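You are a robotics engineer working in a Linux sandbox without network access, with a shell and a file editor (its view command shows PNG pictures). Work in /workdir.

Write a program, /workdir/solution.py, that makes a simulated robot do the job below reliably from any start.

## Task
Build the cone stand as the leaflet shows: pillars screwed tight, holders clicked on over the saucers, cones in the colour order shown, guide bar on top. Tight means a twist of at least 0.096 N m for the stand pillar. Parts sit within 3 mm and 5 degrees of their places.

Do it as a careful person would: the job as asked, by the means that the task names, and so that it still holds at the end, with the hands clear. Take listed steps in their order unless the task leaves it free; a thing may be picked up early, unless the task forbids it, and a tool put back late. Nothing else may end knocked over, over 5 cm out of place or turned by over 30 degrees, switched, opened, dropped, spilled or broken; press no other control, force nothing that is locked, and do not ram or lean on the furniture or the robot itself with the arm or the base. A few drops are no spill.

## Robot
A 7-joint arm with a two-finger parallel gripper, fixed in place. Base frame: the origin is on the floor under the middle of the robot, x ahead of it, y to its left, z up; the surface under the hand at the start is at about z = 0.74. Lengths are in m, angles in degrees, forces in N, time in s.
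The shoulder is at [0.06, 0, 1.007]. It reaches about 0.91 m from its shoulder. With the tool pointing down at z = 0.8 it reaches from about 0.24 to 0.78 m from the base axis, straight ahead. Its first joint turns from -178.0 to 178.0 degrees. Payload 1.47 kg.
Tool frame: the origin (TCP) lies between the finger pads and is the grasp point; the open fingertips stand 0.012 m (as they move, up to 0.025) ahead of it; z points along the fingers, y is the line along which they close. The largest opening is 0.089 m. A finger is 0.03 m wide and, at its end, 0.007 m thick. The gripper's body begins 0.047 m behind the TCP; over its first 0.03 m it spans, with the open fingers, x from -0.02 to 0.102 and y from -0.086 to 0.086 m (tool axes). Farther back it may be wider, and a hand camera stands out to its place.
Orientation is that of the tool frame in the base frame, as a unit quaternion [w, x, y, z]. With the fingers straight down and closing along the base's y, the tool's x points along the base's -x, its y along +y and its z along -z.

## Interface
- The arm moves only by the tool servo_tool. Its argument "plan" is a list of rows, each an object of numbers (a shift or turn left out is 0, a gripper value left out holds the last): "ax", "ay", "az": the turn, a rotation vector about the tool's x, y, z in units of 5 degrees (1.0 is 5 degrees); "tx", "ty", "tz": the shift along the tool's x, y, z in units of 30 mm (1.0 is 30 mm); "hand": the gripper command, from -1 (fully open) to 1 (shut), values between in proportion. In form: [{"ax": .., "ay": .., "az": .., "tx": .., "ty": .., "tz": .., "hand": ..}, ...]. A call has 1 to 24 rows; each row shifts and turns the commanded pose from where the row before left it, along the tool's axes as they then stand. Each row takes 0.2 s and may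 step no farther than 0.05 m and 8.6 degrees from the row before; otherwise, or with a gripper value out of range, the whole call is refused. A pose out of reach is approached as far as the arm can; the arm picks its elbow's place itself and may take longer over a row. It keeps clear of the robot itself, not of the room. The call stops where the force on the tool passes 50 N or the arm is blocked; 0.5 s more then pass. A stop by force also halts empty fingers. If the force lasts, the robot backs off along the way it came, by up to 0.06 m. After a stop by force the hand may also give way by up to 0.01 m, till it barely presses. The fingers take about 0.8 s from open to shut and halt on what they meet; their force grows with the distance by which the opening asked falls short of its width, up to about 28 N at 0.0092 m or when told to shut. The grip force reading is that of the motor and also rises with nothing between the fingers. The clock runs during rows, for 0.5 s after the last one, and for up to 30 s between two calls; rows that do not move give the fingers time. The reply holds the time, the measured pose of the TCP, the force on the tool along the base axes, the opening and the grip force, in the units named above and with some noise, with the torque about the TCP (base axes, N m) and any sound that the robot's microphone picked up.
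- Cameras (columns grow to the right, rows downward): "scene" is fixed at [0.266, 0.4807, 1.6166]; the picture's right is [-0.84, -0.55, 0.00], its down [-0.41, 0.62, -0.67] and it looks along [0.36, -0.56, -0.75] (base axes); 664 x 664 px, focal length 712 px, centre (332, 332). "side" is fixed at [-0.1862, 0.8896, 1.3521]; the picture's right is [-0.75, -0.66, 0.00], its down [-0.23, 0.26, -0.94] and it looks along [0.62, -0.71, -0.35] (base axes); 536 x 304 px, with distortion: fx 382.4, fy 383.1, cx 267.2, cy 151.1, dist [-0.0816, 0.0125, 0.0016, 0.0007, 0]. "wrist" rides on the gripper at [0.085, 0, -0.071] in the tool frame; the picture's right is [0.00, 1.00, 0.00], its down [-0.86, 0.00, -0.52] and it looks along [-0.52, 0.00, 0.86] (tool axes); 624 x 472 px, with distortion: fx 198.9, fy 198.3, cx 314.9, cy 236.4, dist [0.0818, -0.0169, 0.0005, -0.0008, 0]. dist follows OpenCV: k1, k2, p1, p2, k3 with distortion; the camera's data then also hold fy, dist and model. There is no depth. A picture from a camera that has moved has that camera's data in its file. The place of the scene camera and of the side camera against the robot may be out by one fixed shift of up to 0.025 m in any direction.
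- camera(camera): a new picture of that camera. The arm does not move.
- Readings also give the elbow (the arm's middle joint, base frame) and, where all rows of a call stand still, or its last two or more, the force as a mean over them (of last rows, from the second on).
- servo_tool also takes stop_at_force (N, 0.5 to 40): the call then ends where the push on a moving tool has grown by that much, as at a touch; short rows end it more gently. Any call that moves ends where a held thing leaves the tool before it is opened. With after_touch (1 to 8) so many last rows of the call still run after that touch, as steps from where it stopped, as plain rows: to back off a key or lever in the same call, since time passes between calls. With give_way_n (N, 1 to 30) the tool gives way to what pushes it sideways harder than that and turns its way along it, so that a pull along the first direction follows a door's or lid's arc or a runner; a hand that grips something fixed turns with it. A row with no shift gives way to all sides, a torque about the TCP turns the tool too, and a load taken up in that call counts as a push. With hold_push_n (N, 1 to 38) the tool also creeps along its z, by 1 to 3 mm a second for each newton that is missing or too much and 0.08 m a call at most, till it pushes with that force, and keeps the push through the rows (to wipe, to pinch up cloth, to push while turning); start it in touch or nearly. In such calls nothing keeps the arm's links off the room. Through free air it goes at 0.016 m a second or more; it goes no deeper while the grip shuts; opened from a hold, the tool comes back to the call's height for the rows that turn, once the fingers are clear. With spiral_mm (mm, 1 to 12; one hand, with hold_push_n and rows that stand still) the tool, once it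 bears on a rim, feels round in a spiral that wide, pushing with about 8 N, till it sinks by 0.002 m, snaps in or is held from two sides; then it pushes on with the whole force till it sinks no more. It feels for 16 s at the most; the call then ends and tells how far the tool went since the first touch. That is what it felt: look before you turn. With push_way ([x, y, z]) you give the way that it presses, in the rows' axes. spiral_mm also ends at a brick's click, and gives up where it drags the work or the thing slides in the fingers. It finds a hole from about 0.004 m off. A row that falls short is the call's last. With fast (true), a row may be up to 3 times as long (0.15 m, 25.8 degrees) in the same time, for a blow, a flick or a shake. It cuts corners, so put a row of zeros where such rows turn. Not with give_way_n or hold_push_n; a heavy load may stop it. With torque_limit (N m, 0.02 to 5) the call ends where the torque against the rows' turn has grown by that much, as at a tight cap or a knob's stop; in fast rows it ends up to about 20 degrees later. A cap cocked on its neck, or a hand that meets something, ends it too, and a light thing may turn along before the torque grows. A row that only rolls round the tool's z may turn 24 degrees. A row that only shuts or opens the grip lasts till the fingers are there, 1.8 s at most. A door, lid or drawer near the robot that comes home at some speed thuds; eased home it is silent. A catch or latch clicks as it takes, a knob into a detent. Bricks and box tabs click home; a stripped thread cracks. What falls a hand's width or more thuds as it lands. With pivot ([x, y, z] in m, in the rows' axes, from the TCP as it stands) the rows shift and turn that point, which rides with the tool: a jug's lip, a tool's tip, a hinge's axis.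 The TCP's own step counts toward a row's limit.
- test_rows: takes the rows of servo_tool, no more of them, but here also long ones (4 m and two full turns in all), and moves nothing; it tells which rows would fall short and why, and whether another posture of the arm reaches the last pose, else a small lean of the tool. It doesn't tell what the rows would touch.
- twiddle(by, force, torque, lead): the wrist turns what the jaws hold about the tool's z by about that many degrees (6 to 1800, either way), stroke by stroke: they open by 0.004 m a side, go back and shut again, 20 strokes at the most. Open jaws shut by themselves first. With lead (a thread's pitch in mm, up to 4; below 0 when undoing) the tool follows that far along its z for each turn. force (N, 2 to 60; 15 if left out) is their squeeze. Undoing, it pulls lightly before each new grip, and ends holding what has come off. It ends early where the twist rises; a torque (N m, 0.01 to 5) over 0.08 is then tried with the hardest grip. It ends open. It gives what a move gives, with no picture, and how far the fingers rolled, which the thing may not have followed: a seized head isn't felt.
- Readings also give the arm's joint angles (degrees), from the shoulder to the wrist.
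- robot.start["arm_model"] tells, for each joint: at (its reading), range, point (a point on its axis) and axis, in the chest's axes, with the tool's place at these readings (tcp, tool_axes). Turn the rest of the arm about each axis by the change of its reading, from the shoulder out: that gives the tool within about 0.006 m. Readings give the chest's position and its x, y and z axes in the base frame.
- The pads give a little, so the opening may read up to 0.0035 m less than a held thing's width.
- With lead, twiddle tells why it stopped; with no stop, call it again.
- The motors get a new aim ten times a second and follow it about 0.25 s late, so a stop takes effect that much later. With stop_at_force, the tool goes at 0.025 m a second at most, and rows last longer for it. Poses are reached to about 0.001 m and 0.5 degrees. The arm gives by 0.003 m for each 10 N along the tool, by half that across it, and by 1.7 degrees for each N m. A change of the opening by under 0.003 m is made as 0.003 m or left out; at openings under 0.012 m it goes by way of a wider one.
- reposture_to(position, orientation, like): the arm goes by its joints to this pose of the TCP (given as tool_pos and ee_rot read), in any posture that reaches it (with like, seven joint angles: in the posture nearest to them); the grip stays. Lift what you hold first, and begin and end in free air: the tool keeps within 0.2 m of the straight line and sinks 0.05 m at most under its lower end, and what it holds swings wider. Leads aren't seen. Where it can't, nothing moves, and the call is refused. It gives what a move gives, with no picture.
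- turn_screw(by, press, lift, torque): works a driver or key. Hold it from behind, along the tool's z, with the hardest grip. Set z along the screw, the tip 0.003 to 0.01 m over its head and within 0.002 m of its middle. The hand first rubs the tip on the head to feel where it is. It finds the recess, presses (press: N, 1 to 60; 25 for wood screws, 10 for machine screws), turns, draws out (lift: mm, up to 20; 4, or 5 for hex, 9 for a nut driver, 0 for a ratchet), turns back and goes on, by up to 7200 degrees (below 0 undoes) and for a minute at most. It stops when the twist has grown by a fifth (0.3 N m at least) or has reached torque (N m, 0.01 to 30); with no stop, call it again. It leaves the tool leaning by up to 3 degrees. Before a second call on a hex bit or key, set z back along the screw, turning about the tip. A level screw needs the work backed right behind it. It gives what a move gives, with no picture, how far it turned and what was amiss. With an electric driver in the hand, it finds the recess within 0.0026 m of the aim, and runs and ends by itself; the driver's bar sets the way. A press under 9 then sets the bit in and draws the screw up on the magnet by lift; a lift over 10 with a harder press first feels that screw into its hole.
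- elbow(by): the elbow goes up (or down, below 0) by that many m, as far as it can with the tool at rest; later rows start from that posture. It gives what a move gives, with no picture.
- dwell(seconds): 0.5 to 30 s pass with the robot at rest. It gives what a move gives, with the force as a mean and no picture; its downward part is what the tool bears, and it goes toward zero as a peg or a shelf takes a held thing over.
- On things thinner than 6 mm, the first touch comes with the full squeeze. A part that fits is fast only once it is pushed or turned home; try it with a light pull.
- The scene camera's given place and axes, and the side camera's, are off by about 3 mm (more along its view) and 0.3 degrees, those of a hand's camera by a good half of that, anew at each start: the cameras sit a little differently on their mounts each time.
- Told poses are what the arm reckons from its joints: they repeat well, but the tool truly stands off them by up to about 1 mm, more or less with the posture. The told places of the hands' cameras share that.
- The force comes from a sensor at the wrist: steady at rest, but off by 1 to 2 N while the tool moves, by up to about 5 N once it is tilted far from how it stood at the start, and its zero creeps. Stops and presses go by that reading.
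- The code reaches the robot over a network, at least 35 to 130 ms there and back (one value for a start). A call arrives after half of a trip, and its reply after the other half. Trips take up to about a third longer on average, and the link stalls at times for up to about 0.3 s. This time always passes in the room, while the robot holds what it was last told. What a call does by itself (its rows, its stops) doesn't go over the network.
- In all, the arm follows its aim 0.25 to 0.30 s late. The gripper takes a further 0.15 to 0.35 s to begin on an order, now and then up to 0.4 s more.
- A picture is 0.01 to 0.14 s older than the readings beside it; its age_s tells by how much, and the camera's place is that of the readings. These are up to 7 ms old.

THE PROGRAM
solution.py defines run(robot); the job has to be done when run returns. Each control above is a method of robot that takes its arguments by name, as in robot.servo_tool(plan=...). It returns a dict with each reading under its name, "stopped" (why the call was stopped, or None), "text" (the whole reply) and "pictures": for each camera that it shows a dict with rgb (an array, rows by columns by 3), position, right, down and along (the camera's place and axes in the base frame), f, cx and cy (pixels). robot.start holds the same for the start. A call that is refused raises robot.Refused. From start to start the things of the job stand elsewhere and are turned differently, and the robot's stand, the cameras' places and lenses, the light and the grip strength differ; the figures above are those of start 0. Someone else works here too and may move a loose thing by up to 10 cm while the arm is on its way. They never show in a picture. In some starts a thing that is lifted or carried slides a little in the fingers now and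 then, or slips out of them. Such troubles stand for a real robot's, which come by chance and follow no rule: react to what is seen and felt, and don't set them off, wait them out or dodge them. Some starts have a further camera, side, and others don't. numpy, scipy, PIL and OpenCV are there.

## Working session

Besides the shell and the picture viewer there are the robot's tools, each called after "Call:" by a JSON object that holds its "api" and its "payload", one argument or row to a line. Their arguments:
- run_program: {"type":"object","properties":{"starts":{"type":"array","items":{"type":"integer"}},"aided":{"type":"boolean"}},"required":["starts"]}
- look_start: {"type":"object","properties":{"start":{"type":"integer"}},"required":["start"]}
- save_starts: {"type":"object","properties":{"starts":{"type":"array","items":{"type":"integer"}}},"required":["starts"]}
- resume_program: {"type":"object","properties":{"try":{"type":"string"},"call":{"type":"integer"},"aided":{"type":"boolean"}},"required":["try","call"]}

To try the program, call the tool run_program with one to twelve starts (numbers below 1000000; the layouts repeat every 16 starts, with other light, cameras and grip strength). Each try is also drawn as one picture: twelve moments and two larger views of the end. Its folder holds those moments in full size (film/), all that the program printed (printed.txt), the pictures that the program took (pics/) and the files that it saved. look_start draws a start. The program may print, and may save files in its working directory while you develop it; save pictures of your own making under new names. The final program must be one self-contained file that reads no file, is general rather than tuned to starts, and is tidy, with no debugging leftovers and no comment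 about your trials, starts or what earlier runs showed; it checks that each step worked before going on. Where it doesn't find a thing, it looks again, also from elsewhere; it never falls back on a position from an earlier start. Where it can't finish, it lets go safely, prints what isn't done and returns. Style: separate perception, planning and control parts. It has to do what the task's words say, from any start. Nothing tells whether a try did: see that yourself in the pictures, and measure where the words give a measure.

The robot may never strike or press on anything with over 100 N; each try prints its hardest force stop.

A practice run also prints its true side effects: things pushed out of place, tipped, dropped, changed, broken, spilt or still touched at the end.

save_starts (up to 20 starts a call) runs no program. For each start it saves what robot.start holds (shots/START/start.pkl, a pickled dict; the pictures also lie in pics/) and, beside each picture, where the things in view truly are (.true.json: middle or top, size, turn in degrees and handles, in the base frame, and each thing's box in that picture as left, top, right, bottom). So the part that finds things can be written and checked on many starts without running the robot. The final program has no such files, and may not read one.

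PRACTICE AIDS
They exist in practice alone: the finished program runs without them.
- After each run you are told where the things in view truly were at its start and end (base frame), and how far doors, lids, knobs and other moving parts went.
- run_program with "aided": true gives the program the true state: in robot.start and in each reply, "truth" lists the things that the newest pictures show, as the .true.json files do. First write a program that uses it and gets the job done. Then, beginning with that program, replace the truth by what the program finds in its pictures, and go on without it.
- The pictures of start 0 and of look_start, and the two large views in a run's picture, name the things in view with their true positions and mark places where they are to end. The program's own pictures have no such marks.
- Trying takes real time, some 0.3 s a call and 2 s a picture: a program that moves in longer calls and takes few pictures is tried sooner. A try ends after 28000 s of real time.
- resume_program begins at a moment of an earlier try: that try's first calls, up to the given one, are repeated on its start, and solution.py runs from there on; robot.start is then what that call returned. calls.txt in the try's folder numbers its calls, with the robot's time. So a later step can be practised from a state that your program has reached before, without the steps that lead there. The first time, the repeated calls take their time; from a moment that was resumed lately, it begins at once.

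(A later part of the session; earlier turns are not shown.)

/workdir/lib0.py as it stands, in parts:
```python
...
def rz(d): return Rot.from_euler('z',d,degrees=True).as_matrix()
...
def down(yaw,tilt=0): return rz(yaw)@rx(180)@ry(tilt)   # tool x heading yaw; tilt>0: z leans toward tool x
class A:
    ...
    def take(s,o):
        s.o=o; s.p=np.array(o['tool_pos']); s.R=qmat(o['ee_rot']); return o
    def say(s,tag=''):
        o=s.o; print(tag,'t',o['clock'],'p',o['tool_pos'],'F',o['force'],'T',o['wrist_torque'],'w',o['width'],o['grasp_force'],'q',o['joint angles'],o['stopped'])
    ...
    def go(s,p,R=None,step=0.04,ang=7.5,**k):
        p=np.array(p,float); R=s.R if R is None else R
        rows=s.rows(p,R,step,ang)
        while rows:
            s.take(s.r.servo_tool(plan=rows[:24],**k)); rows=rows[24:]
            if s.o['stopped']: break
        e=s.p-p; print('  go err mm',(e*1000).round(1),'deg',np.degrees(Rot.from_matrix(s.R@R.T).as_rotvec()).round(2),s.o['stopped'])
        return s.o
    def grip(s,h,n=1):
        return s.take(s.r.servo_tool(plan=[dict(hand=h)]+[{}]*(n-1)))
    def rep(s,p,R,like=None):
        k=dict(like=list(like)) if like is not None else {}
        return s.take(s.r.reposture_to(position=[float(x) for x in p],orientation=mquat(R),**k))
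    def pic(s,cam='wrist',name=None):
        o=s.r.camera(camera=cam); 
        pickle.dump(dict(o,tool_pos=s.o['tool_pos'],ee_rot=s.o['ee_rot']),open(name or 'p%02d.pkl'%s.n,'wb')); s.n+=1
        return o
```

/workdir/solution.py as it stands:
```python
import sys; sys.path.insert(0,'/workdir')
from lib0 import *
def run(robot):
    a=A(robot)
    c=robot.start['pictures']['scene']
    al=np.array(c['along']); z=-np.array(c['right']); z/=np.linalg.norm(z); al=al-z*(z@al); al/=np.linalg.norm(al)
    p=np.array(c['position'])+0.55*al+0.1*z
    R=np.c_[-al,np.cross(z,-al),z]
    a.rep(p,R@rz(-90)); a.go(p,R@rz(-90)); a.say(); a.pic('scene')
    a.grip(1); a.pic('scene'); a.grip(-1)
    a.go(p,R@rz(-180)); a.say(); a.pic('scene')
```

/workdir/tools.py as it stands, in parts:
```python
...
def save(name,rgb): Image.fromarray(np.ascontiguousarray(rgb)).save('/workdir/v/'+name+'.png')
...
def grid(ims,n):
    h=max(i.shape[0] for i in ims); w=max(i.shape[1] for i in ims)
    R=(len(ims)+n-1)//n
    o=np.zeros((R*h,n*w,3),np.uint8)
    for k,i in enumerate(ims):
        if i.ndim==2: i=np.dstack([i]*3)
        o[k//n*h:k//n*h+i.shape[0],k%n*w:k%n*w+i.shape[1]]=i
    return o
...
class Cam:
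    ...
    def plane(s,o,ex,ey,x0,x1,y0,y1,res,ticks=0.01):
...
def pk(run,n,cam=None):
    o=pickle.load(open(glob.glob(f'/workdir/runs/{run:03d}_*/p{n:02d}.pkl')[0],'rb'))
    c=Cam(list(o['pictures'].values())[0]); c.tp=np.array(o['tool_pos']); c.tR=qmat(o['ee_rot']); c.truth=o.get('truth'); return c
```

View /workdir/v/a.png

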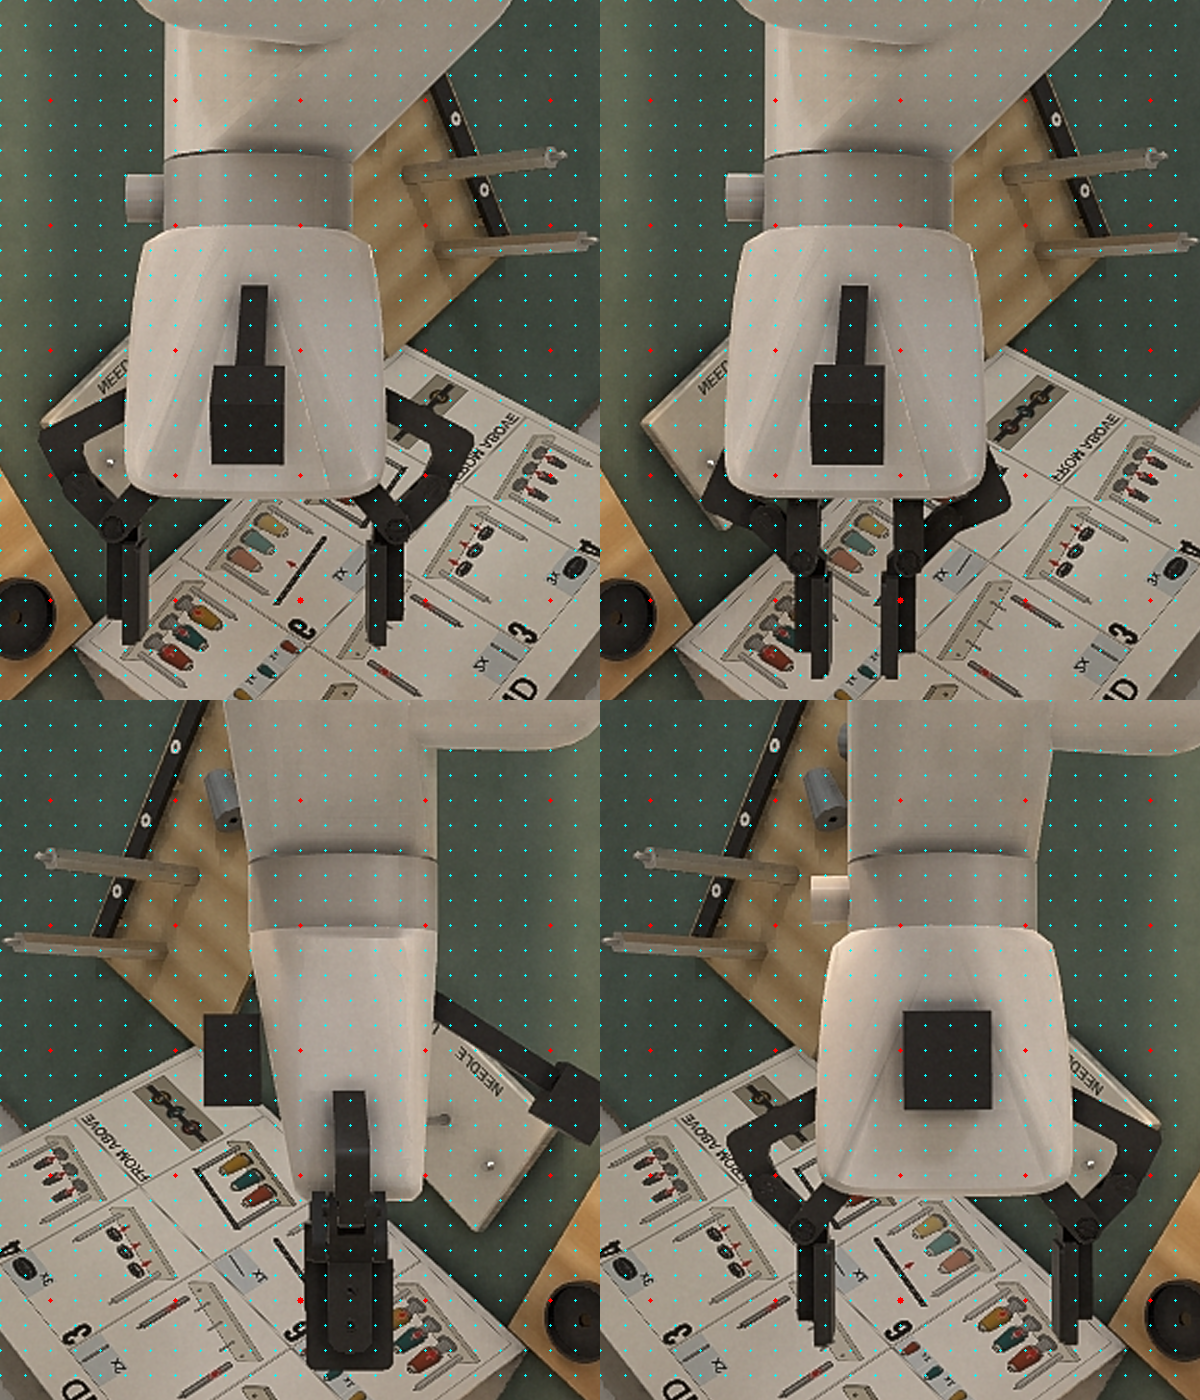

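```bash
cd /workdir
python3 -c "
from tools import *
a=np.radians(-96); ex=np.array([np.cos(a),np.sin(a),0]); ey=np.array([-ex[1],ex[0],0])
ims=[]
for n in (1,2):
    c=pk(4,n); ims.append(c.plane([0.646,-0.101,0.754],ex,-ey,-0.17,0.17,-0.07,0.07,0.00028))
c=pk(4,11); ims.append(c.plane(np.array([0.646,-0.101,0.754])+0.01*ey,ex,[0,0,-1],-0.17,0.17,-0.07,0.02,0.00028))
save('a',np.vstack(ims))
"
```

```text
(no output)
```

View /workdir/v/a.png

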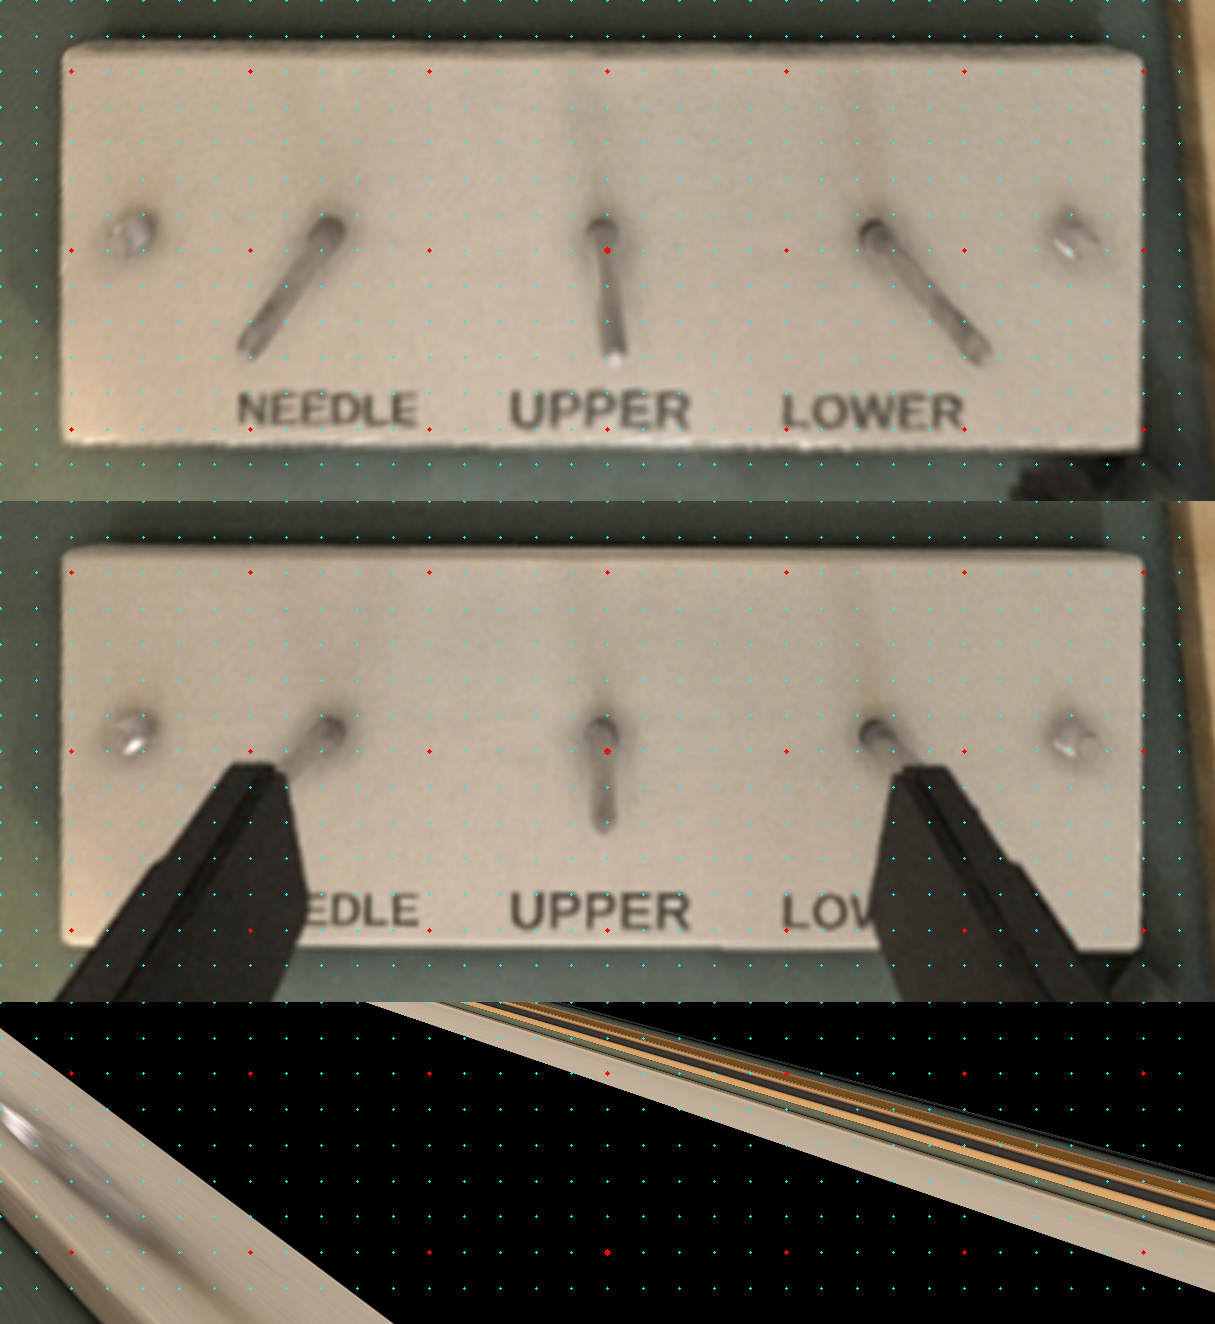

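```bash
cd /workdir; cat >> lib0.py <<'E'
def tr(o,name): return [t for t in o['truth'] if t['name']==name]
def short(o): return ' | '.join(l for l in o['text'].split('\n') if not l.startswith(('chest','elbow','joints allow','ee_rot')))
def tt(o,name): print('   truth',name,[(t['centre'],t['yaw'],t['tilt']) for t in tr(o,name)])
E
cat > solution.py <<'E'
import sys; sys.path.insert(0,'/workdir')
from lib0 import *
def run(robot):
    a=A(robot)
    b=tr(robot.start,'cone stand base')[0]; Rb=rz(b['yaw']+0.3); cb=np.array(b['centre']); cb[2]=0
    P=sorted(tr(robot.start,'stand pillar'),key=lambda t:t['centre'][0])
    a.rep([0.5,-0.1,1.05],down(0),like=[-12,0,0,100,0,80,-12])
    stud=cb+Rb@[0.13,0.005,0]
    a.go(stud+[-0.07,0,0.80],down(0,0)); a.pic()
    a.go(stud+[0.02,0,0.80],down(0,0)); a.pic()
    a.go(stud+[0.02,0,1.0],down(0,0))
    p=np.array(P[0]['centre']); p[2]=0
    a.grip(0.0)
    a.go(p+[0,0,0.97],down(0)); a.say(); a.pic()
    a.go(p+[0,0,0.895],down(0)); a.go(p+[0,0,0.895],down(0)); a.pic()
    print(short(a.grip(1))); tt(a.pic(),'stand pillar')
    a.go(p+[-0.01,0,0.94],down(0)); a.say(); tt(a.pic(),'stand pillar')
    a.go(stud+[0,0,0.94],down(0)); a.go(stud+[0,0,0.92],down(0)); a.say(); tt(a.pic(),'stand pillar')
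    print(short(a.go(stud+[0,0,0.895],down(0),step=0.003,stop_at_force=4))); tt(a.pic(),'stand pillar'); a.pic('scene')
    o=a.take(robot.servo_tool(plan=[{}]*3,hold_push_n=8,spiral_mm=4)); print(short(o)); tt(a.pic(),'stand pillar')
    for i in range(3):
        o=a.take(robot.twiddle(by=1800,force=15,torque=0.13,lead=1.25)); print(short(o)); o=a.pic(); tt(o,'stand pillar'); tt(o,'cone stand base')
E
```

```text
(no output)
```

Call:
{"api": "run_program", "payload": {
  "starts": [3],
  "aided": true
}}

```text
start 3: the program ran to its end; ended at 223 s after 30 calls; force stops 0; side effects: none; picture: runs/007_start3/film.png
truly, at the start (base frame, m): cone stand base middle [0.679, 0.025, 0.774], turned -94.0 degrees; cone saucer middle [0.519, 0.264, 0.755], turned -175.0 degrees; overlocker cone middle [0.83, 0.318, 0.763], turned 65.0 degrees; cone saucer middle [0.602, 0.25, 0.755], turned 87.0 degrees; overlocker cone middle [0.496, 0.404, 0.799], turned 131.0 degrees; cone saucer middle [0.697, 0.246, 0.755], turned 87.0 degrees; overlocker cone middle [0.647, 0.324, 0.799], turned -15.0 degrees; thread guide bar middle [0.617, -0.355, 0.761], turned 0.0 degrees; stand pillar middle [0.637, -0.285, 0.839], turned 90.0 degrees; stand pillar middle [0.717, -0.285, 0.839], turned 90.0 degrees; cone holder middle [0.7, -0.194, 0.764], turned -30.0 degrees; cone holder middle [0.54, -0.099, 0.755], turned -159.0 degrees; cone holder middle [0.63, -0.182, 0.764], turned 35.0 degrees
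truly, at the end (base frame, m): cone stand base middle [0.696, 0.021, 0.774], turned -88.0 degrees; cone saucer middle [0.519, 0.264, 0.755], turned -175.0 degrees; overlocker cone middle [0.83, 0.318, 0.763], turned 65.0 degrees; cone saucer middle [0.602, 0.25, 0.755], turned 87.0 degrees; overlocker cone middle [0.496, 0.404, 0.799], turned 131.0 degrees; cone saucer middle [0.697, 0.246, 0.755], turned 87.0 degrees; overlocker cone middle [0.647, 0.324, 0.799], turned -15.0 degrees; thread guide bar middle [0.617, -0.355, 0.761], turned 0.0 degrees; stand pillar middle [0.665, -0.001, 0.764], turned 108.0 degrees; stand pillar middle [0.717, -0.285, 0.839], turned 90.0 degrees; cone holder middle [0.698, -0.196, 0.764], turned -93.0 degrees; cone holder middle [0.54, -0.099, 0.755], turned -159.0 degrees; cone holder middle [0.631, -0.184, 0.764], turned -24.0 degrees; cone stand leaflet middle [0.862, 0.011, 0.873], turned -90.0 degrees; pillar parts board middle [0.617, -0.28, 0.749], turned -90.0 degrees; cone parts board middle [0.605, 0.3, 0.744], turned -93.0 degrees
5, -0.1, 67.8, -9.5] None
   truth stand pillar [([0.676, -0.104, 0.865], 90.0, 1), ([0.717, -0.285, 0.839], 90.0, 0)]
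  go err mm [0.8 0.1 5.8] deg [ 0.23 -0.46  0.  ] stopped in row 9: the force on the tool changed by as much as was asked; the commanded pose now lies on the row's line, as far along as the tool got
clock: 22.6 | tool_pos: [0.6764, -0.105, 0.9008] | force: [0.4, -0.2, 0.3] | wrist_torque: [0.05, 0.03, 0.0] | width: 0.0168 | grasp_force: 28.1 | joint angles: [-9.9, 33.4, 0.2, 81.8, 0.2, 64.5, -9.8] | stopped in row 9: the force on the tool changed by as much as was asked; the commanded pose now lies on the row's line, as far along as the tool got
   truth stand pillar [([0.677, -0.105, 0.846], 90.0, 0), ([0.717, -0.285, 0.839], 90.0, 0)]
clock: 40.4 | tool_pos: [0.6772, -0.1043, 0.8997] | force: [-1.4, -2.7, 7.4] | mean force: [-0.04, -0.62, 6.84] | wrist_torque: [-0.31, 0.13, 0.0] | width: 0.0168 | grasp_force: 28.2 | joint angles: [-9.2, 33.5, -0.3, 81.9, -0.4, 64.1, -8.3] | the tool went since the first touch: [0.0008, 0.0005, -0.0011]
   truth stand pillar [([0.677, -0.105, 0.846], 89.0, 1), ([0.717, -0.285, 0.839], 90.0, 0)]
clock: 102.6 | tool_pos: [0.6797, -0.1026, 0.899] | force: [0.1, -0.3, -0.1] | mean force: [0.15, -0.18, -0.25] | wrist_torque: [0.04, 0.02, 0.01] | width: 0.0261 | grasp_force: 0.0 | joint angles: [13.0, 38.1, -31.6, 80.2, 20.9, 67.1, 159.3] | fingers rolled: 1080.0 | strokes: 7
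   truth stand pillar [([0.678, -0.103, 0.846], 90.0, 0), ([0.717, -0.285, 0.839], 90.0, 0)]
   truth cone stand base [([0.696, 0.021, 0.774], -88.0, 0)]
clock: 161.9 | tool_pos: [0.6797, -0.1025, 0.8983] | force: [0.0, -0.2, 0.2] | mean force: [-0.06, -0.14, 0.3] | wrist_torque: [0.03, 0.01, 0.01] | width: 0.0261 | grasp_force: 0.0 | joint angles: [13.3, 37.5, -31.6, 81.4, 21.0, 66.0, 159.3] | fingers rolled: 900.0 | strokes: 6
   truth stand pillar [([0.683, -0.102, 0.846], -91.0, 0), ([0.717, -0.285, 0.839], 90.0, 0)]
   truth cone stand base [([0.696, 0.021, 0.774], -88.0, 0)]
clock: 222.7 | tool_pos: [0.6787, -0.103, 0.8956] | force: [-0.3, -0.3, 0.1] | mean force: [-0.24, -0.32, 0.11] | wrist_torque: [0.05, -0.03, 0.0] | width: 0.0 | grasp_force: 22.4 | joint angles: [-9.2, 33.8, -0.6, 82.1, 0.9, 63.5, -9.0] | fingers rolled: 720.0 | strokes: 5 | stopped: the grip shut on nothing
   truth stand pillar [([0.665, -0.001, 0.764], 108.0, 90), ([0.717, -0.285, 0.839], 90.0, 0)]
   truth cone stand base [([0.696, 0.021, 0.774], -88.0, 0)]
```

```bash
cd /workdir; cat runs/007*/printed.txt
```

```text
  go err mm [0.4 0.4 0.6] deg [0.23 0.11 0.11] None
  go err mm [-2.7 -2.1 -0.5] deg [0.   0.23 0.69] None
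  go err mm [ 0.9  3.  -0.6] deg [-0.23 -0.34 -0.8 ] None
  go err mm [ 0.5  0.5 -0.5] deg [ 0.34 -0.23  0.11] None
 t 12.0 p [0.6375, -0.2845, 0.9695] F [0.4, 0.0, 0.2] T [0.01, 0.04, 0.01] w 0.0445 0.0 q [-24.5, 36.5, -3.0, 65.5, 2.2, 78.0, -27.4] None
  go err mm [-0.9 -0.5  0.8] deg [-0.23  0.23 -0.  ] None
  go err mm [ 0.3 -0.6 -1.1] deg [-0.11  0.23 -0.  ] None
clock: 16.1 | tool_pos: [0.6372, -0.2852, 0.8938] | force: [0.1, 0.3, 0.1] | mean force: [0.12, 0.15, 0.07] | wrist_torque: [0.04, 0.01, 0.0] | width: 0.0168 | grasp_force: 28.0 | joint angles: [-24.1, 38.5, -3.1, 74.7, 1.9, 67.1, -27.3]
   truth stand pillar [([0.637, -0.285, 0.839], 90.0, 0), ([0.717, -0.285, 0.839], 90.0, 0)]
  go err mm [-0.8 -0.6  0.5] deg [ 0.23 -0.23  0.  ] None
 t 17.3 p [0.6262, -0.2856, 0.9405] F [0.2, -0.3, -1.1] T [0.05, 0.04, 0.0] w 0.0168 28.1 q [-24.7, 34.3, -3.2, 73.8, 2.1, 71.9, -27.9] None
   truth stand pillar [([0.627, -0.286, 0.886], 90.0, 1), ([0.717, -0.285, 0.839], 90.0, 0)]
  go err mm [ 0.4 -0.6 -0.5] deg [-0.11  0.23 -0.11] None
  go err mm [0.8 1.1 0.9] deg [-0.11  0.    0.  ] None
 t 19.9 p [0.6764, -0.104, 0.9209] F [0.3, -0.3, -0.5] T [0.04, 0.03, 0.0] w 0.0168 27.8 q [-9.6, 32.7, 0.1, 79.5, -0.1, 67.8, -9.5] None
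   truth stand pillar [([0.676, -0.104, 0.865], 90.0, 1), ([0.717, -0.285, 0.839], 90.0, 0)]
  go err mm [0.8 0.1 5.8] deg [ 0.23 -0.46  0.  ] stopped in row 9: the force on the tool changed by as much as was asked; the commanded pose now lies on the row's line, as far along as the tool got
clock: 22.6 | tool_pos: [0.6764, -0.105, 0.9008] | force: [0.4, -0.2, 0.3] | wrist_torque: [0.05, 0.03, 0.0] | width: 0.0168 | grasp_force: 28.1 | joint angles: [-9.9, 33.4, 0.2, 81.8, 0.2, 64.5, -9.8] | stopped in row 9: the force on the tool changed by as much as was asked; the commanded pose now lies on the row's line, as far along as the tool got
   truth stand pillar [([0.677, -0.105, 0.846], 90.0, 0), ([0.717, -0.285, 0.839], 90.0, 0)]
clock: 40.4 | tool_pos: [0.6772, -0.1043, 0.8997] | force: [-1.4, -2.7, 7.4] | mean force: [-0.04, -0.62, 6.84] | wrist_torque: [-0.31, 0.13, 0.0] | width: 0.0168 | grasp_force: 28.2 | joint angles: [-9.2, 33.5, -0.3, 81.9, -0.4, 64.1, -8.3] | the tool went since the first touch: [0.0008, 0.0005, -0.0011]
   truth stand pillar [([0.677, -0.105, 0.846], 89.0, 1), ([0.717, -0.285, 0.839], 90.0, 0)]
clock: 102.6 | tool_pos: [0.6797, -0.1026, 0.899] | force: [0.1, -0.3, -0.1] | mean force: [0.15, -0.18, -0.25] | wrist_torque: [0.04, 0.02, 0.01] | width: 0.0261 | grasp_force: 0.0 | joint angles: [13.0, 38.1, -31.6, 80.2, 20.9, 67.1, 159.3] | fingers rolled: 1080.0 | strokes: 7
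   truth stand pillar [([0.678, -0.103, 0.846], 90.0, 0), ([0.717, -0.285, 0.839], 90.0, 0)]
   truth cone stand base [([0.696, 0.021, 0.774], -88.0, 0)]
clock: 161.9 | tool_pos: [0.6797, -0.1025, 0.8983] | force: [0.0, -0.2, 0.2] | mean force: [-0.06, -0.14, 0.3] | wrist_torque: [0.03, 0.01, 0.01] | width: 0.0261 | grasp_force: 0.0 | joint angles: [13.3, 37.5, -31.6, 81.4, 21.0, 66.0, 159.3] | fingers rolled: 900.0 | strokes: 6
   truth stand pillar [([0.683, -0.102, 0.846], -91.0, 0), ([0.717, -0.285, 0.839], 90.0, 0)]
   truth cone stand base [([0.696, 0.021, 0.774], -88.0, 0)]
clock: 222.7 | tool_pos: [0.6787, -0.103, 0.8956] | force: [-0.3, -0.3, 0.1] | mean force: [-0.24, -0.32, 0.11] | wrist_torque: [0.05, -0.03, 0.0] | width: 0.0 | grasp_force: 22.4 | joint angles: [-9.2, 33.8, -0.6, 82.1, 0.9, 63.5, -9.0] | fingers rolled: 720.0 | strokes: 5 | stopped: the grip shut on nothing
   truth stand pillar [([0.665, -0.001, 0.764], 108.0, 90), ([0.717, -0.285, 0.839], 90.0, 0)]
   truth cone stand base [([0.696, 0.021, 0.774], -88.0, 0)]
```

```bash
cd /workdir; python3 -c "
from tools import *
for n in range(4): print([(t['centre'],t['yaw']) for t in pk(7,n).truth if t['name']=='cone stand base'])
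save('a',grid([pk(7,n).rgb for n in (0,1,2,4,6,7)],2))
"
```

```text
[([0.679, 0.025, 0.774], -94.0)]
[([0.696, 0.021, 0.774], -88.0)]
[([0.696, 0.021, 0.774], -88.0)]
[([0.696, 0.021, 0.774], -88.0)]
```

View /workdir/v/a.png

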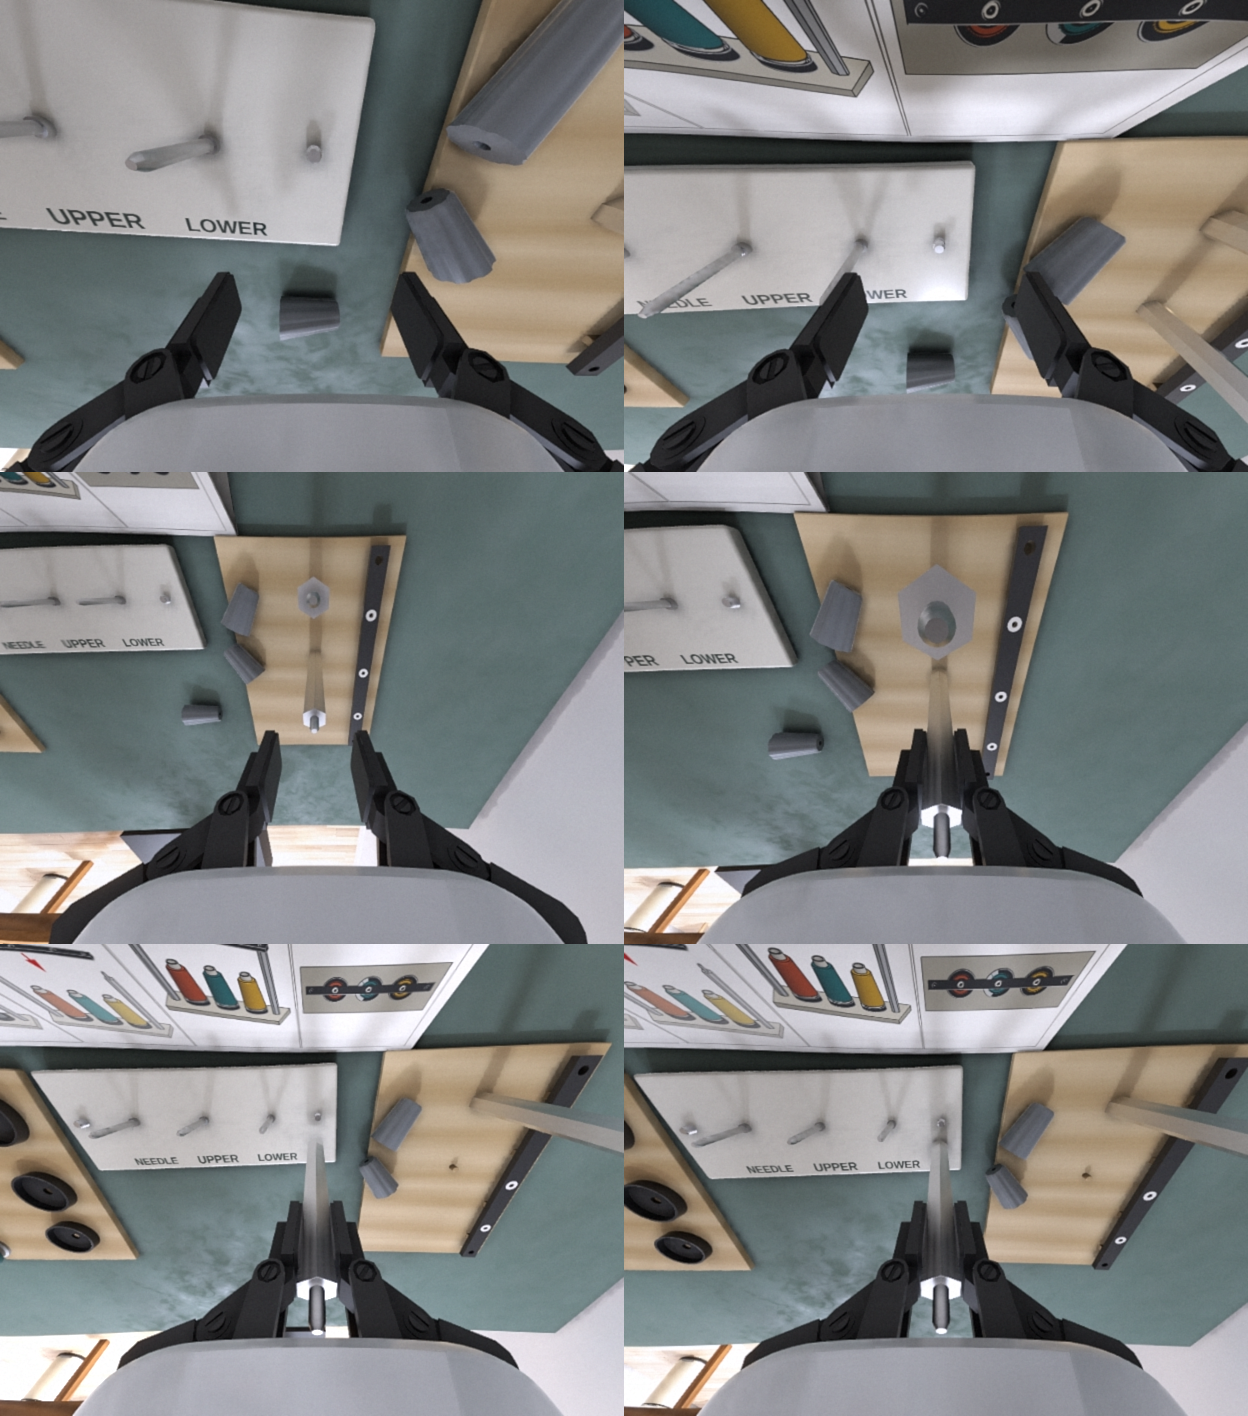

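```bash
cd /workdir; cat > solution.py <<'E'
import sys; sys.path.insert(0,'/workdir')
from lib0 import *
def run(robot):
    a=A(robot)
    b=tr(robot.start,'cone stand base')[0]; Rb=rz(b['yaw']); cb=np.array(b['centre']); cb[2]=0
    P=sorted(tr(robot.start,'stand pillar'),key=lambda t:t['centre'][0])
    a.rep([0.5,-0.1,1.05],down(0),like=[-12,0,0,100,0,80,-12])
    stud=cb+Rb@[0.13,0.005,0]; print(stud)
    p=np.array(P[0]['centre']); p[2]=0
    a.grip(0.0)
    a.go(p+[0,0,0.97],down(0))
    a.go(p+[0,0,0.895],down(0)); a.go(p+[0,0,0.895],down(0))
    print(short(a.grip(1)))
    a.go(p+[0,0,0.96],down(0),step=0.02); a.say(); tt(a.pic(),'stand pillar')
    a.go(stud+[0,0,0.96],down(0)); a.go(stud+[0,0,0.92],down(0)); a.go(stud+[0,0,0.92],down(0)); a.say(); tt(a.pic(),'stand pillar')
    print(short(a.go(stud+[0,0,0.895],down(0),step=0.002,stop_at_force=4))); tt(a.pic(),'stand pillar'); a.pic('scene')
    o=a.take(robot.servo_tool(plan=[{}]*3,hold_push_n=8,spiral_mm=4)); print(short(o)); tt(a.pic(),'stand pillar')
    for i in range(3):
        o=a.take(robot.twiddle(by=1800,force=15,torque=0.13,lead=1.25)); print(short(o)); p=a.pic(); tt(p,'stand pillar'); tt(p,'cone stand base')
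        if o['stopped']: break
E
```

```text
(no output)
```

Call:
{"api": "run_program", "payload": {
  "starts": [3],
  "aided": true
}}

```text
start 3: the program ran to its end; ended at 135 s after 21 calls; force stops 0; side effects: none; picture: runs/008_start3/film.png
truly, at the start (base frame, m): cone stand base middle [0.679, 0.025, 0.774], turned -94.0 degrees; cone saucer middle [0.519, 0.264, 0.755], turned -175.0 degrees; overlocker cone middle [0.83, 0.318, 0.763], turned 65.0 degrees; cone saucer middle [0.602, 0.25, 0.755], turned 87.0 degrees; overlocker cone middle [0.496, 0.404, 0.799], turned 131.0 degrees; cone saucer middle [0.697, 0.246, 0.755], turned 87.0 degrees; overlocker cone middle [0.647, 0.324, 0.799], turned -15.0 degrees; thread guide bar middle [0.617, -0.355, 0.761], turned 0.0 degrees; stand pillar middle [0.637, -0.285, 0.839], turned 90.0 degrees; stand pillar middle [0.717, -0.285, 0.839], turned 90.0 degrees; cone holder middle [0.7, -0.194, 0.764], turned -30.0 degrees; cone holder middle [0.54, -0.099, 0.755], turned -159.0 degrees; cone holder middle [0.63, -0.182, 0.764], turned 35.0 degrees
truly, at the end (base frame, m): cone stand base middle [0.679, 0.026, 0.774], turned -94.0 degrees; cone saucer middle [0.519, 0.264, 0.755], turned -175.0 degrees; overlocker cone middle [0.83, 0.318, 0.763], turned 65.0 degrees; cone saucer middle [0.602, 0.25, 0.755], turned 87.0 degrees; overlocker cone middle [0.496, 0.404, 0.799], turned 131.0 degrees; cone saucer middle [0.697, 0.246, 0.755], turned 87.0 degrees; overlocker cone middle [0.647, 0.324, 0.799], turned -15.0 degrees; thread guide bar middle [0.617, -0.355, 0.761], turned 0.0 degrees; stand pillar middle [0.676, -0.102, 0.846], turned 95.0 degrees; stand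 pillar middle [0.717, -0.285, 0.839], turned 90.0 degrees; cone holder middle [0.698, -0.196, 0.764], turned -93.0 degrees; cone holder middle [0.54, -0.099, 0.755], turned -159.0 degrees; cone holder middle [0.631, -0.184, 0.764], turned -24.0 degrees; cone stand leaflet middle [0.862, 0.011, 0.873], turned -90.0 degrees; pillar parts board middle [0.617, -0.28, 0.749], turned -90.0 degrees; cone parts board middle [0.605, 0.3, 0.744], turned -93.0 degrees
, 4.8, 76.7, -28.8] None
   truth stand pillar [([0.637, -0.286, 0.906], 90.0, 0), ([0.717, -0.285, 0.839], 90.0, 0)]
  go err mm [0.3 0.8 0.3] deg [-0.11  0.    0.11] None
  go err mm [-0.3 -0.4  0.4] deg [ 0.23 -0.11  0.  ] None
  go err mm [-0.3 -0.4 -0.3] deg [0.23 0.   0.  ] None
 t 17.3 p [0.6746, -0.1054, 0.9197] F [0.2, -0.1, -0.8] T [0.03, 0.03, 0.0] w 0.0168 27.2 q [-6.4, 32.5, -4.7, 80.0, 2.9, 67.6, -11.5] None
   truth stand pillar [([0.675, -0.106, 0.865], 90.0, 0), ([0.717, -0.285, 0.839], 90.0, 0)]
  go err mm [ 1.7  0.1 14.8] deg [-0.11  0.34 -0.  ] stopped in row 9: the force on the tool changed by as much as was asked; the commanded pose now lies on the row's line, as far along as the tool got
clock: 19.8 | tool_pos: [0.6766, -0.1049, 0.9098] | force: [0.2, 0.0, 0.4] | wrist_torque: [0.04, 0.01, 0.01] | width: 0.0168 | grasp_force: 27.6 | joint angles: [-6.2, 33.6, -4.7, 80.0, 2.7, 66.9, -11.2] | stopped in row 9: the force on the tool changed by as much as was asked; the commanded pose now lies on the row's line, as far along as the tool got
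   truth stand pillar [([0.676, -0.105, 0.855], 90.0, 1), ([0.717, -0.285, 0.839], 90.0, 0)]
clock: 37.3 | tool_pos: [0.6766, -0.1016, 0.9047] | force: [-0.6, 0.4, 6.1] | mean force: [-0.36, -0.97, 6.84] | wrist_torque: [0.05, 0.14, -0.01] | width: 0.0168 | grasp_force: 28.2 | joint angles: [-5.9, 34.2, -4.6, 79.7, 2.4, 67.0, -10.5] | the tool went since the first touch: [0.0007, 0.0036, -0.0051]
   truth stand pillar [([0.676, -0.102, 0.851], 90.0, 0), ([0.717, -0.285, 0.839], 90.0, 0)]
clock: 99.9 | tool_pos: [0.6757, -0.1016, 0.9028] | force: [0.1, -0.3, -0.1] | mean force: [0.06, -0.19, -0.65] | wrist_torque: [0.05, 0.02, 0.0] | width: 0.0261 | grasp_force: 0.1 | joint angles: [13.8, 37.8, -32.5, 80.2, 20.6, 68.4, 159.8] | fingers rolled: 1080.0 | strokes: 7
   truth stand pillar [([0.676, -0.102, 0.847], 89.0, 0), ([0.717, -0.285, 0.839], 90.0, 0)]
   truth cone stand base [([0.679, 0.026, 0.774], -94.0, 0)]
clock: 134.6 | tool_pos: [0.6763, -0.1018, 0.9014] | force: [0.0, -0.1, -0.1] | mean force: [-0.02, -0.11, -0.14] | wrist_torque: [0.02, 0.01, 0.0] | width: 0.0265 | grasp_force: 0.1 | joint angles: [5.7, 35.5, -20.6, 80.5, 12.4, 66.7, 98.3] | fingers rolled: 311.0 | strokes: 4 | stopped: the twist at the wrist rose to the torque asked for
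   truth stand pillar [([0.676, -0.102, 0.846], 95.0, 0), ([0.717, -0.285, 0.839], 90.0, 0)]
   truth cone stand base [([0.679, 0.026, 0.774], -94.0, 0)]
```

```bash
cd /workdir; cat runs/008*/printed.txt; cat runs/008*/calls.txt | tr '\n' ';'
```

```text
[ 0.67491948 -0.10503211  0.        ]
  go err mm [0.7 0.8 1.1] deg [ 0.23 -0.11  0.  ] None
  go err mm [-0.6 -0.9 -0.2] deg [-0.11  0.23 -0.  ] None
  go err mm [ 0.   0.6 -0.8] deg [ 0.11 -0.34  0.  ] None
clock: 12.0 | tool_pos: [0.6369, -0.2844, 0.8938] | force: [0.1, -0.3, 0.1] | mean force: [0.08, -0.22, 0.1] | wrist_torque: [0.06, 0.01, 0.01] | width: 0.0168 | grasp_force: 27.9 | joint angles: [-20.9, 38.2, -7.9, 75.4, 5.6, 66.6, -29.3]
  go err mm [ 0.1 -0.3  0.4] deg [-0.23  0.11 -0.  ] None
 t 13.4 p [0.6371, -0.2853, 0.9604] F [0.1, -0.2, -1.4] T [0.02, 0.01, 0.0] w 0.0168 28.3 q [-21.0, 36.7, -8.2, 66.9, 4.8, 76.7, -28.8] None
   truth stand pillar [([0.637, -0.286, 0.906], 90.0, 0), ([0.717, -0.285, 0.839], 90.0, 0)]
  go err mm [0.3 0.8 0.3] deg [-0.11  0.    0.11] None
  go err mm [-0.3 -0.4  0.4] deg [ 0.23 -0.11  0.  ] None
  go err mm [-0.3 -0.4 -0.3] deg [0.23 0.   0.  ] None
 t 17.3 p [0.6746, -0.1054, 0.9197] F [0.2, -0.1, -0.8] T [0.03, 0.03, 0.0] w 0.0168 27.2 q [-6.4, 32.5, -4.7, 80.0, 2.9, 67.6, -11.5] None
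   truth stand pillar [([0.675, -0.106, 0.865], 90.0, 0), ([0.717, -0.285, 0.839], 90.0, 0)]
  go err mm [ 1.7  0.1 14.8] deg [-0.11  0.34 -0.  ] stopped in row 9: the force on the tool changed by as much as was asked; the commanded pose now lies on the row's line, as far along as the tool got
clock: 19.8 | tool_pos: [0.6766, -0.1049, 0.9098] | force: [0.2, 0.0, 0.4] | wrist_torque: [0.04, 0.01, 0.01] | width: 0.0168 | grasp_force: 27.6 | joint angles: [-6.2, 33.6, -4.7, 80.0, 2.7, 66.9, -11.2] | stopped in row 9: the force on the tool changed by as much as was asked; the commanded pose now lies on the row's line, as far along as the tool got
   truth stand pillar [([0.676, -0.105, 0.855], 90.0, 1), ([0.717, -0.285, 0.839], 90.0, 0)]
clock: 37.3 | tool_pos: [0.6766, -0.1016, 0.9047] | force: [-0.6, 0.4, 6.1] | mean force: [-0.36, -0.97, 6.84] | wrist_torque: [0.05, 0.14, -0.01] | width: 0.0168 | grasp_force: 28.2 | joint angles: [-5.9, 34.2, -4.6, 79.7, 2.4, 67.0, -10.5] | the tool went since the first touch: [0.0007, 0.0036, -0.0051]
   truth stand pillar [([0.676, -0.102, 0.851], 90.0, 0), ([0.717, -0.285, 0.839], 90.0, 0)]
clock: 99.9 | tool_pos: [0.6757, -0.1016, 0.9028] | force: [0.1, -0.3, -0.1] | mean force: [0.06, -0.19, -0.65] | wrist_torque: [0.05, 0.02, 0.0] | width: 0.0261 | grasp_force: 0.1 | joint angles: [13.8, 37.8, -32.5, 80.2, 20.6, 68.4, 159.8] | fingers rolled: 1080.0 | strokes: 7
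   truth stand pillar [([0.676, -0.102, 0.847], 89.0, 0), ([0.717, -0.285, 0.839], 90.0, 0)]
   truth cone stand base [([0.679, 0.026, 0.774], -94.0, 0)]
clock: 134.6 | tool_pos: [0.6763, -0.1018, 0.9014] | force: [0.0, -0.1, -0.1] | mean force: [-0.02, -0.11, -0.14] | wrist_torque: [0.02, 0.01, 0.0] | width: 0.0265 | grasp_force: 0.1 | joint angles: [5.7, 35.5, -20.6, 80.5, 12.4, 66.7, 98.3] | fingers rolled: 311.0 | strokes: 4 | stopped: the twist at the wrist rose to the torque asked for
   truth stand pillar [([0.676, -0.102, 0.846], 95.0, 0), ([0.717, -0.285, 0.839], 90.0, 0)]
   truth cone stand base [([0.679, 0.026, 0.774], -94.0, 0)]
1 3.3 s reposture_to;2 4.9 s servo_tool;3 7.7 s servo_tool;4 8.9 s servo_tool;5 10.5 s servo_tool;6 12.0 s servo_tool;7 13.4 s servo_tool;8 13.6 s camera;9 15.4 s servo_tool;10 16.4 s servo_tool;11 17.3 s servo_tool;12 17.4 s camera;13 19.8 s servo_tool;14 19.9 s camera;15 20.1 s camera;16 37.3 s servo_tool;17 37.5 s camera;18 99.9 s twiddle;19 100.0 s camera;20 134.6 s twiddle;21 134.7 s camera;
```

```bash
cd /workdir
python3 -c "
from tools import *
c=pk(7,0); ims=[c.plane([0.54,-0.099,0.755],[0,-1,0],[-1,0,0],-0.05,0.05,-0.04,0.04,0.0002)]
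c=pk(7,2); ims.append(c.plane([0.54,-0.099,0.755],[0,-1,0],[-1,0,0],-0.05,0.05,-0.04,0.04,0.0002))
save('a',grid(ims,2))
"
```

```text
(no output)
```

View /workdir/v/a.png

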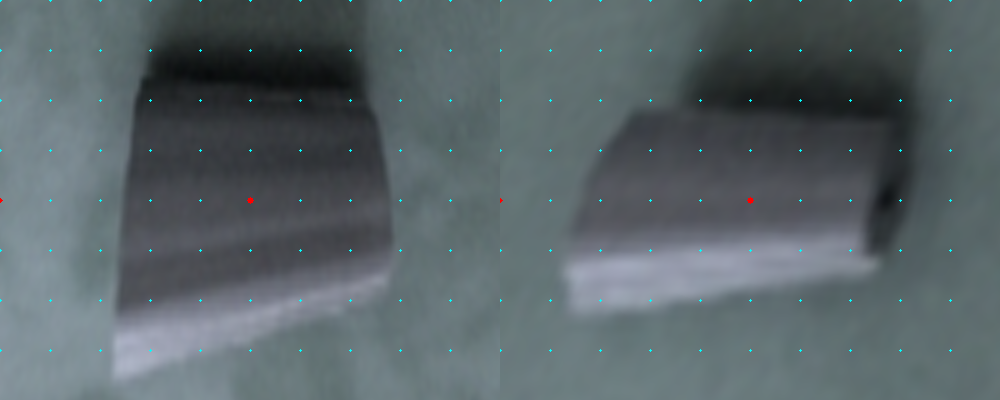

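```bash
cd /workdir; cat > solution.py <<'E'
import sys; sys.path.insert(0,'/workdir')
from lib0 import *
def H(w): return 1-2*w/0.089
def run(robot):
    a=A(robot); a.take(robot.dwell(seconds=0.5))
    Rb=rz(-93.8); cb=np.array([0.679,0.0255,0])
    sp=cb+Rb@[0,0.005,0]
    Z=lambda z: np.array([0,0,z])
    a.go(a.p+Z(0.07)); a.go([0.55,0.0,1.0],down(0))
    s=np.array([0.602,0.25,0]); a.grip(H(0.075))
    a.go(s+Z(0.9),down(90)); a.go(s+Z(0.9),down(60)); a.go(s+Z(0.9),down(-30));
    a.go(s+Z(0.9),down(-45)); a.pic()
    a.go(s+Z(0.80),down(-45));a.go(s+Z(0.7725),down(-45),step=0.01); a.go(s+Z(0.7725),down(-45)); a.pic()
    print(short(a.grip(1))); tt(a.pic(),'cone saucer')
    a.go(s+Z(0.9),down(-45)); tt(a.pic(),'cone saucer')
    a.go(sp+Z(0.9),down(0)); a.go(sp+Z(0.84),down(0)); a.go(sp+Z(0.84),down(0)); tt(a.pic(),'cone saucer')
    print(short(a.go(sp+Z(0.775),down(0),step=0.003,stop_at_force=4))); tt(a.pic(),'cone saucer')
    a.grip(H(0.07)); a.go(sp+Z(0.9),down(0)); tt(a.pic(),'cone saucer')
    # holder
    ax=rz(-87)@[1,0,0]; c=np.array([0.54,-0.099,0.755])
    R=down(93,45)
    corner=c+ax*0.002; corner[2]=0.742
    p=corner-R@[-0.015,0,0.024]; print(p,R)
    a.grip(H(0.055))
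    a.go(p-R[:,2]*0.1+Z(0.05),down(93,0)); a.go(p-R[:,2]*0.07,R); a.say(); a.pic(); a.go(p,R,step=0.015); a.go(p,R); a.say(); a.pic()
    print(short(a.grip(1))); tt(a.pic(),'cone holder')
    a.go(p+Z(0.08),R); tt(a.pic(),'cone holder')
    axt=R.T@(ax*np.cos(np.radians(6))-Z(np.sin(np.radians(6)))); ct=R.T@(c-p)
    ang=np.degrees(np.arctan2(axt[0],-axt[2])); print('axis in tool',axt,ct,ang)
    R2=down(90,ang)
    if (R2@axt)[2]<0.99: R2=down(90,-ang)
    print(R2@axt)
    spot=np.array([0.48,0.0,0.765]); p2=spot-R2@ct
    a.go(p2+Z(0.08),R2); a.say(); tt(a.pic(),'cone holder'); a.pic('scene')
    a.go(p2+Z(0.008),R2)
    print(short(a.go(p2-Z(0.005),R2,step=0.002,stop_at_force=3))); tt(a.pic(),'cone holder')
    a.grip(H(0.055)); a.go(a.p-R2[:,2]*0.05+Z(0.02),R2); o=a.pic(); tt(o,'cone holder')
    h=np.array(min(tr(o,'cone holder'),key=lambda t:np.linalg.norm(np.array(t['centre'])-spot))['centre']); h[2]=0
    a.go(h+Z(0.86),down(0)); a.pic(); a.go(h+Z(0.79),down(0));a.go(h+Z(0.79),down(0)); a.pic()
    print(short(a.grip(1))); tt(a.pic(),'cone holder')
    a.go(h+Z(0.9),down(0)); a.go(sp+Z(0.9),down(0)); a.go(sp+Z(0.865),down(0)); a.go(sp+Z(0.865),down(0)); tt(a.pic(),'cone holder')
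    print(short(a.go(sp+Z(0.80),down(0),step=0.003,stop_at_force=4))); tt(a.pic(),'cone holder')
E
```

```text
(no output)
```

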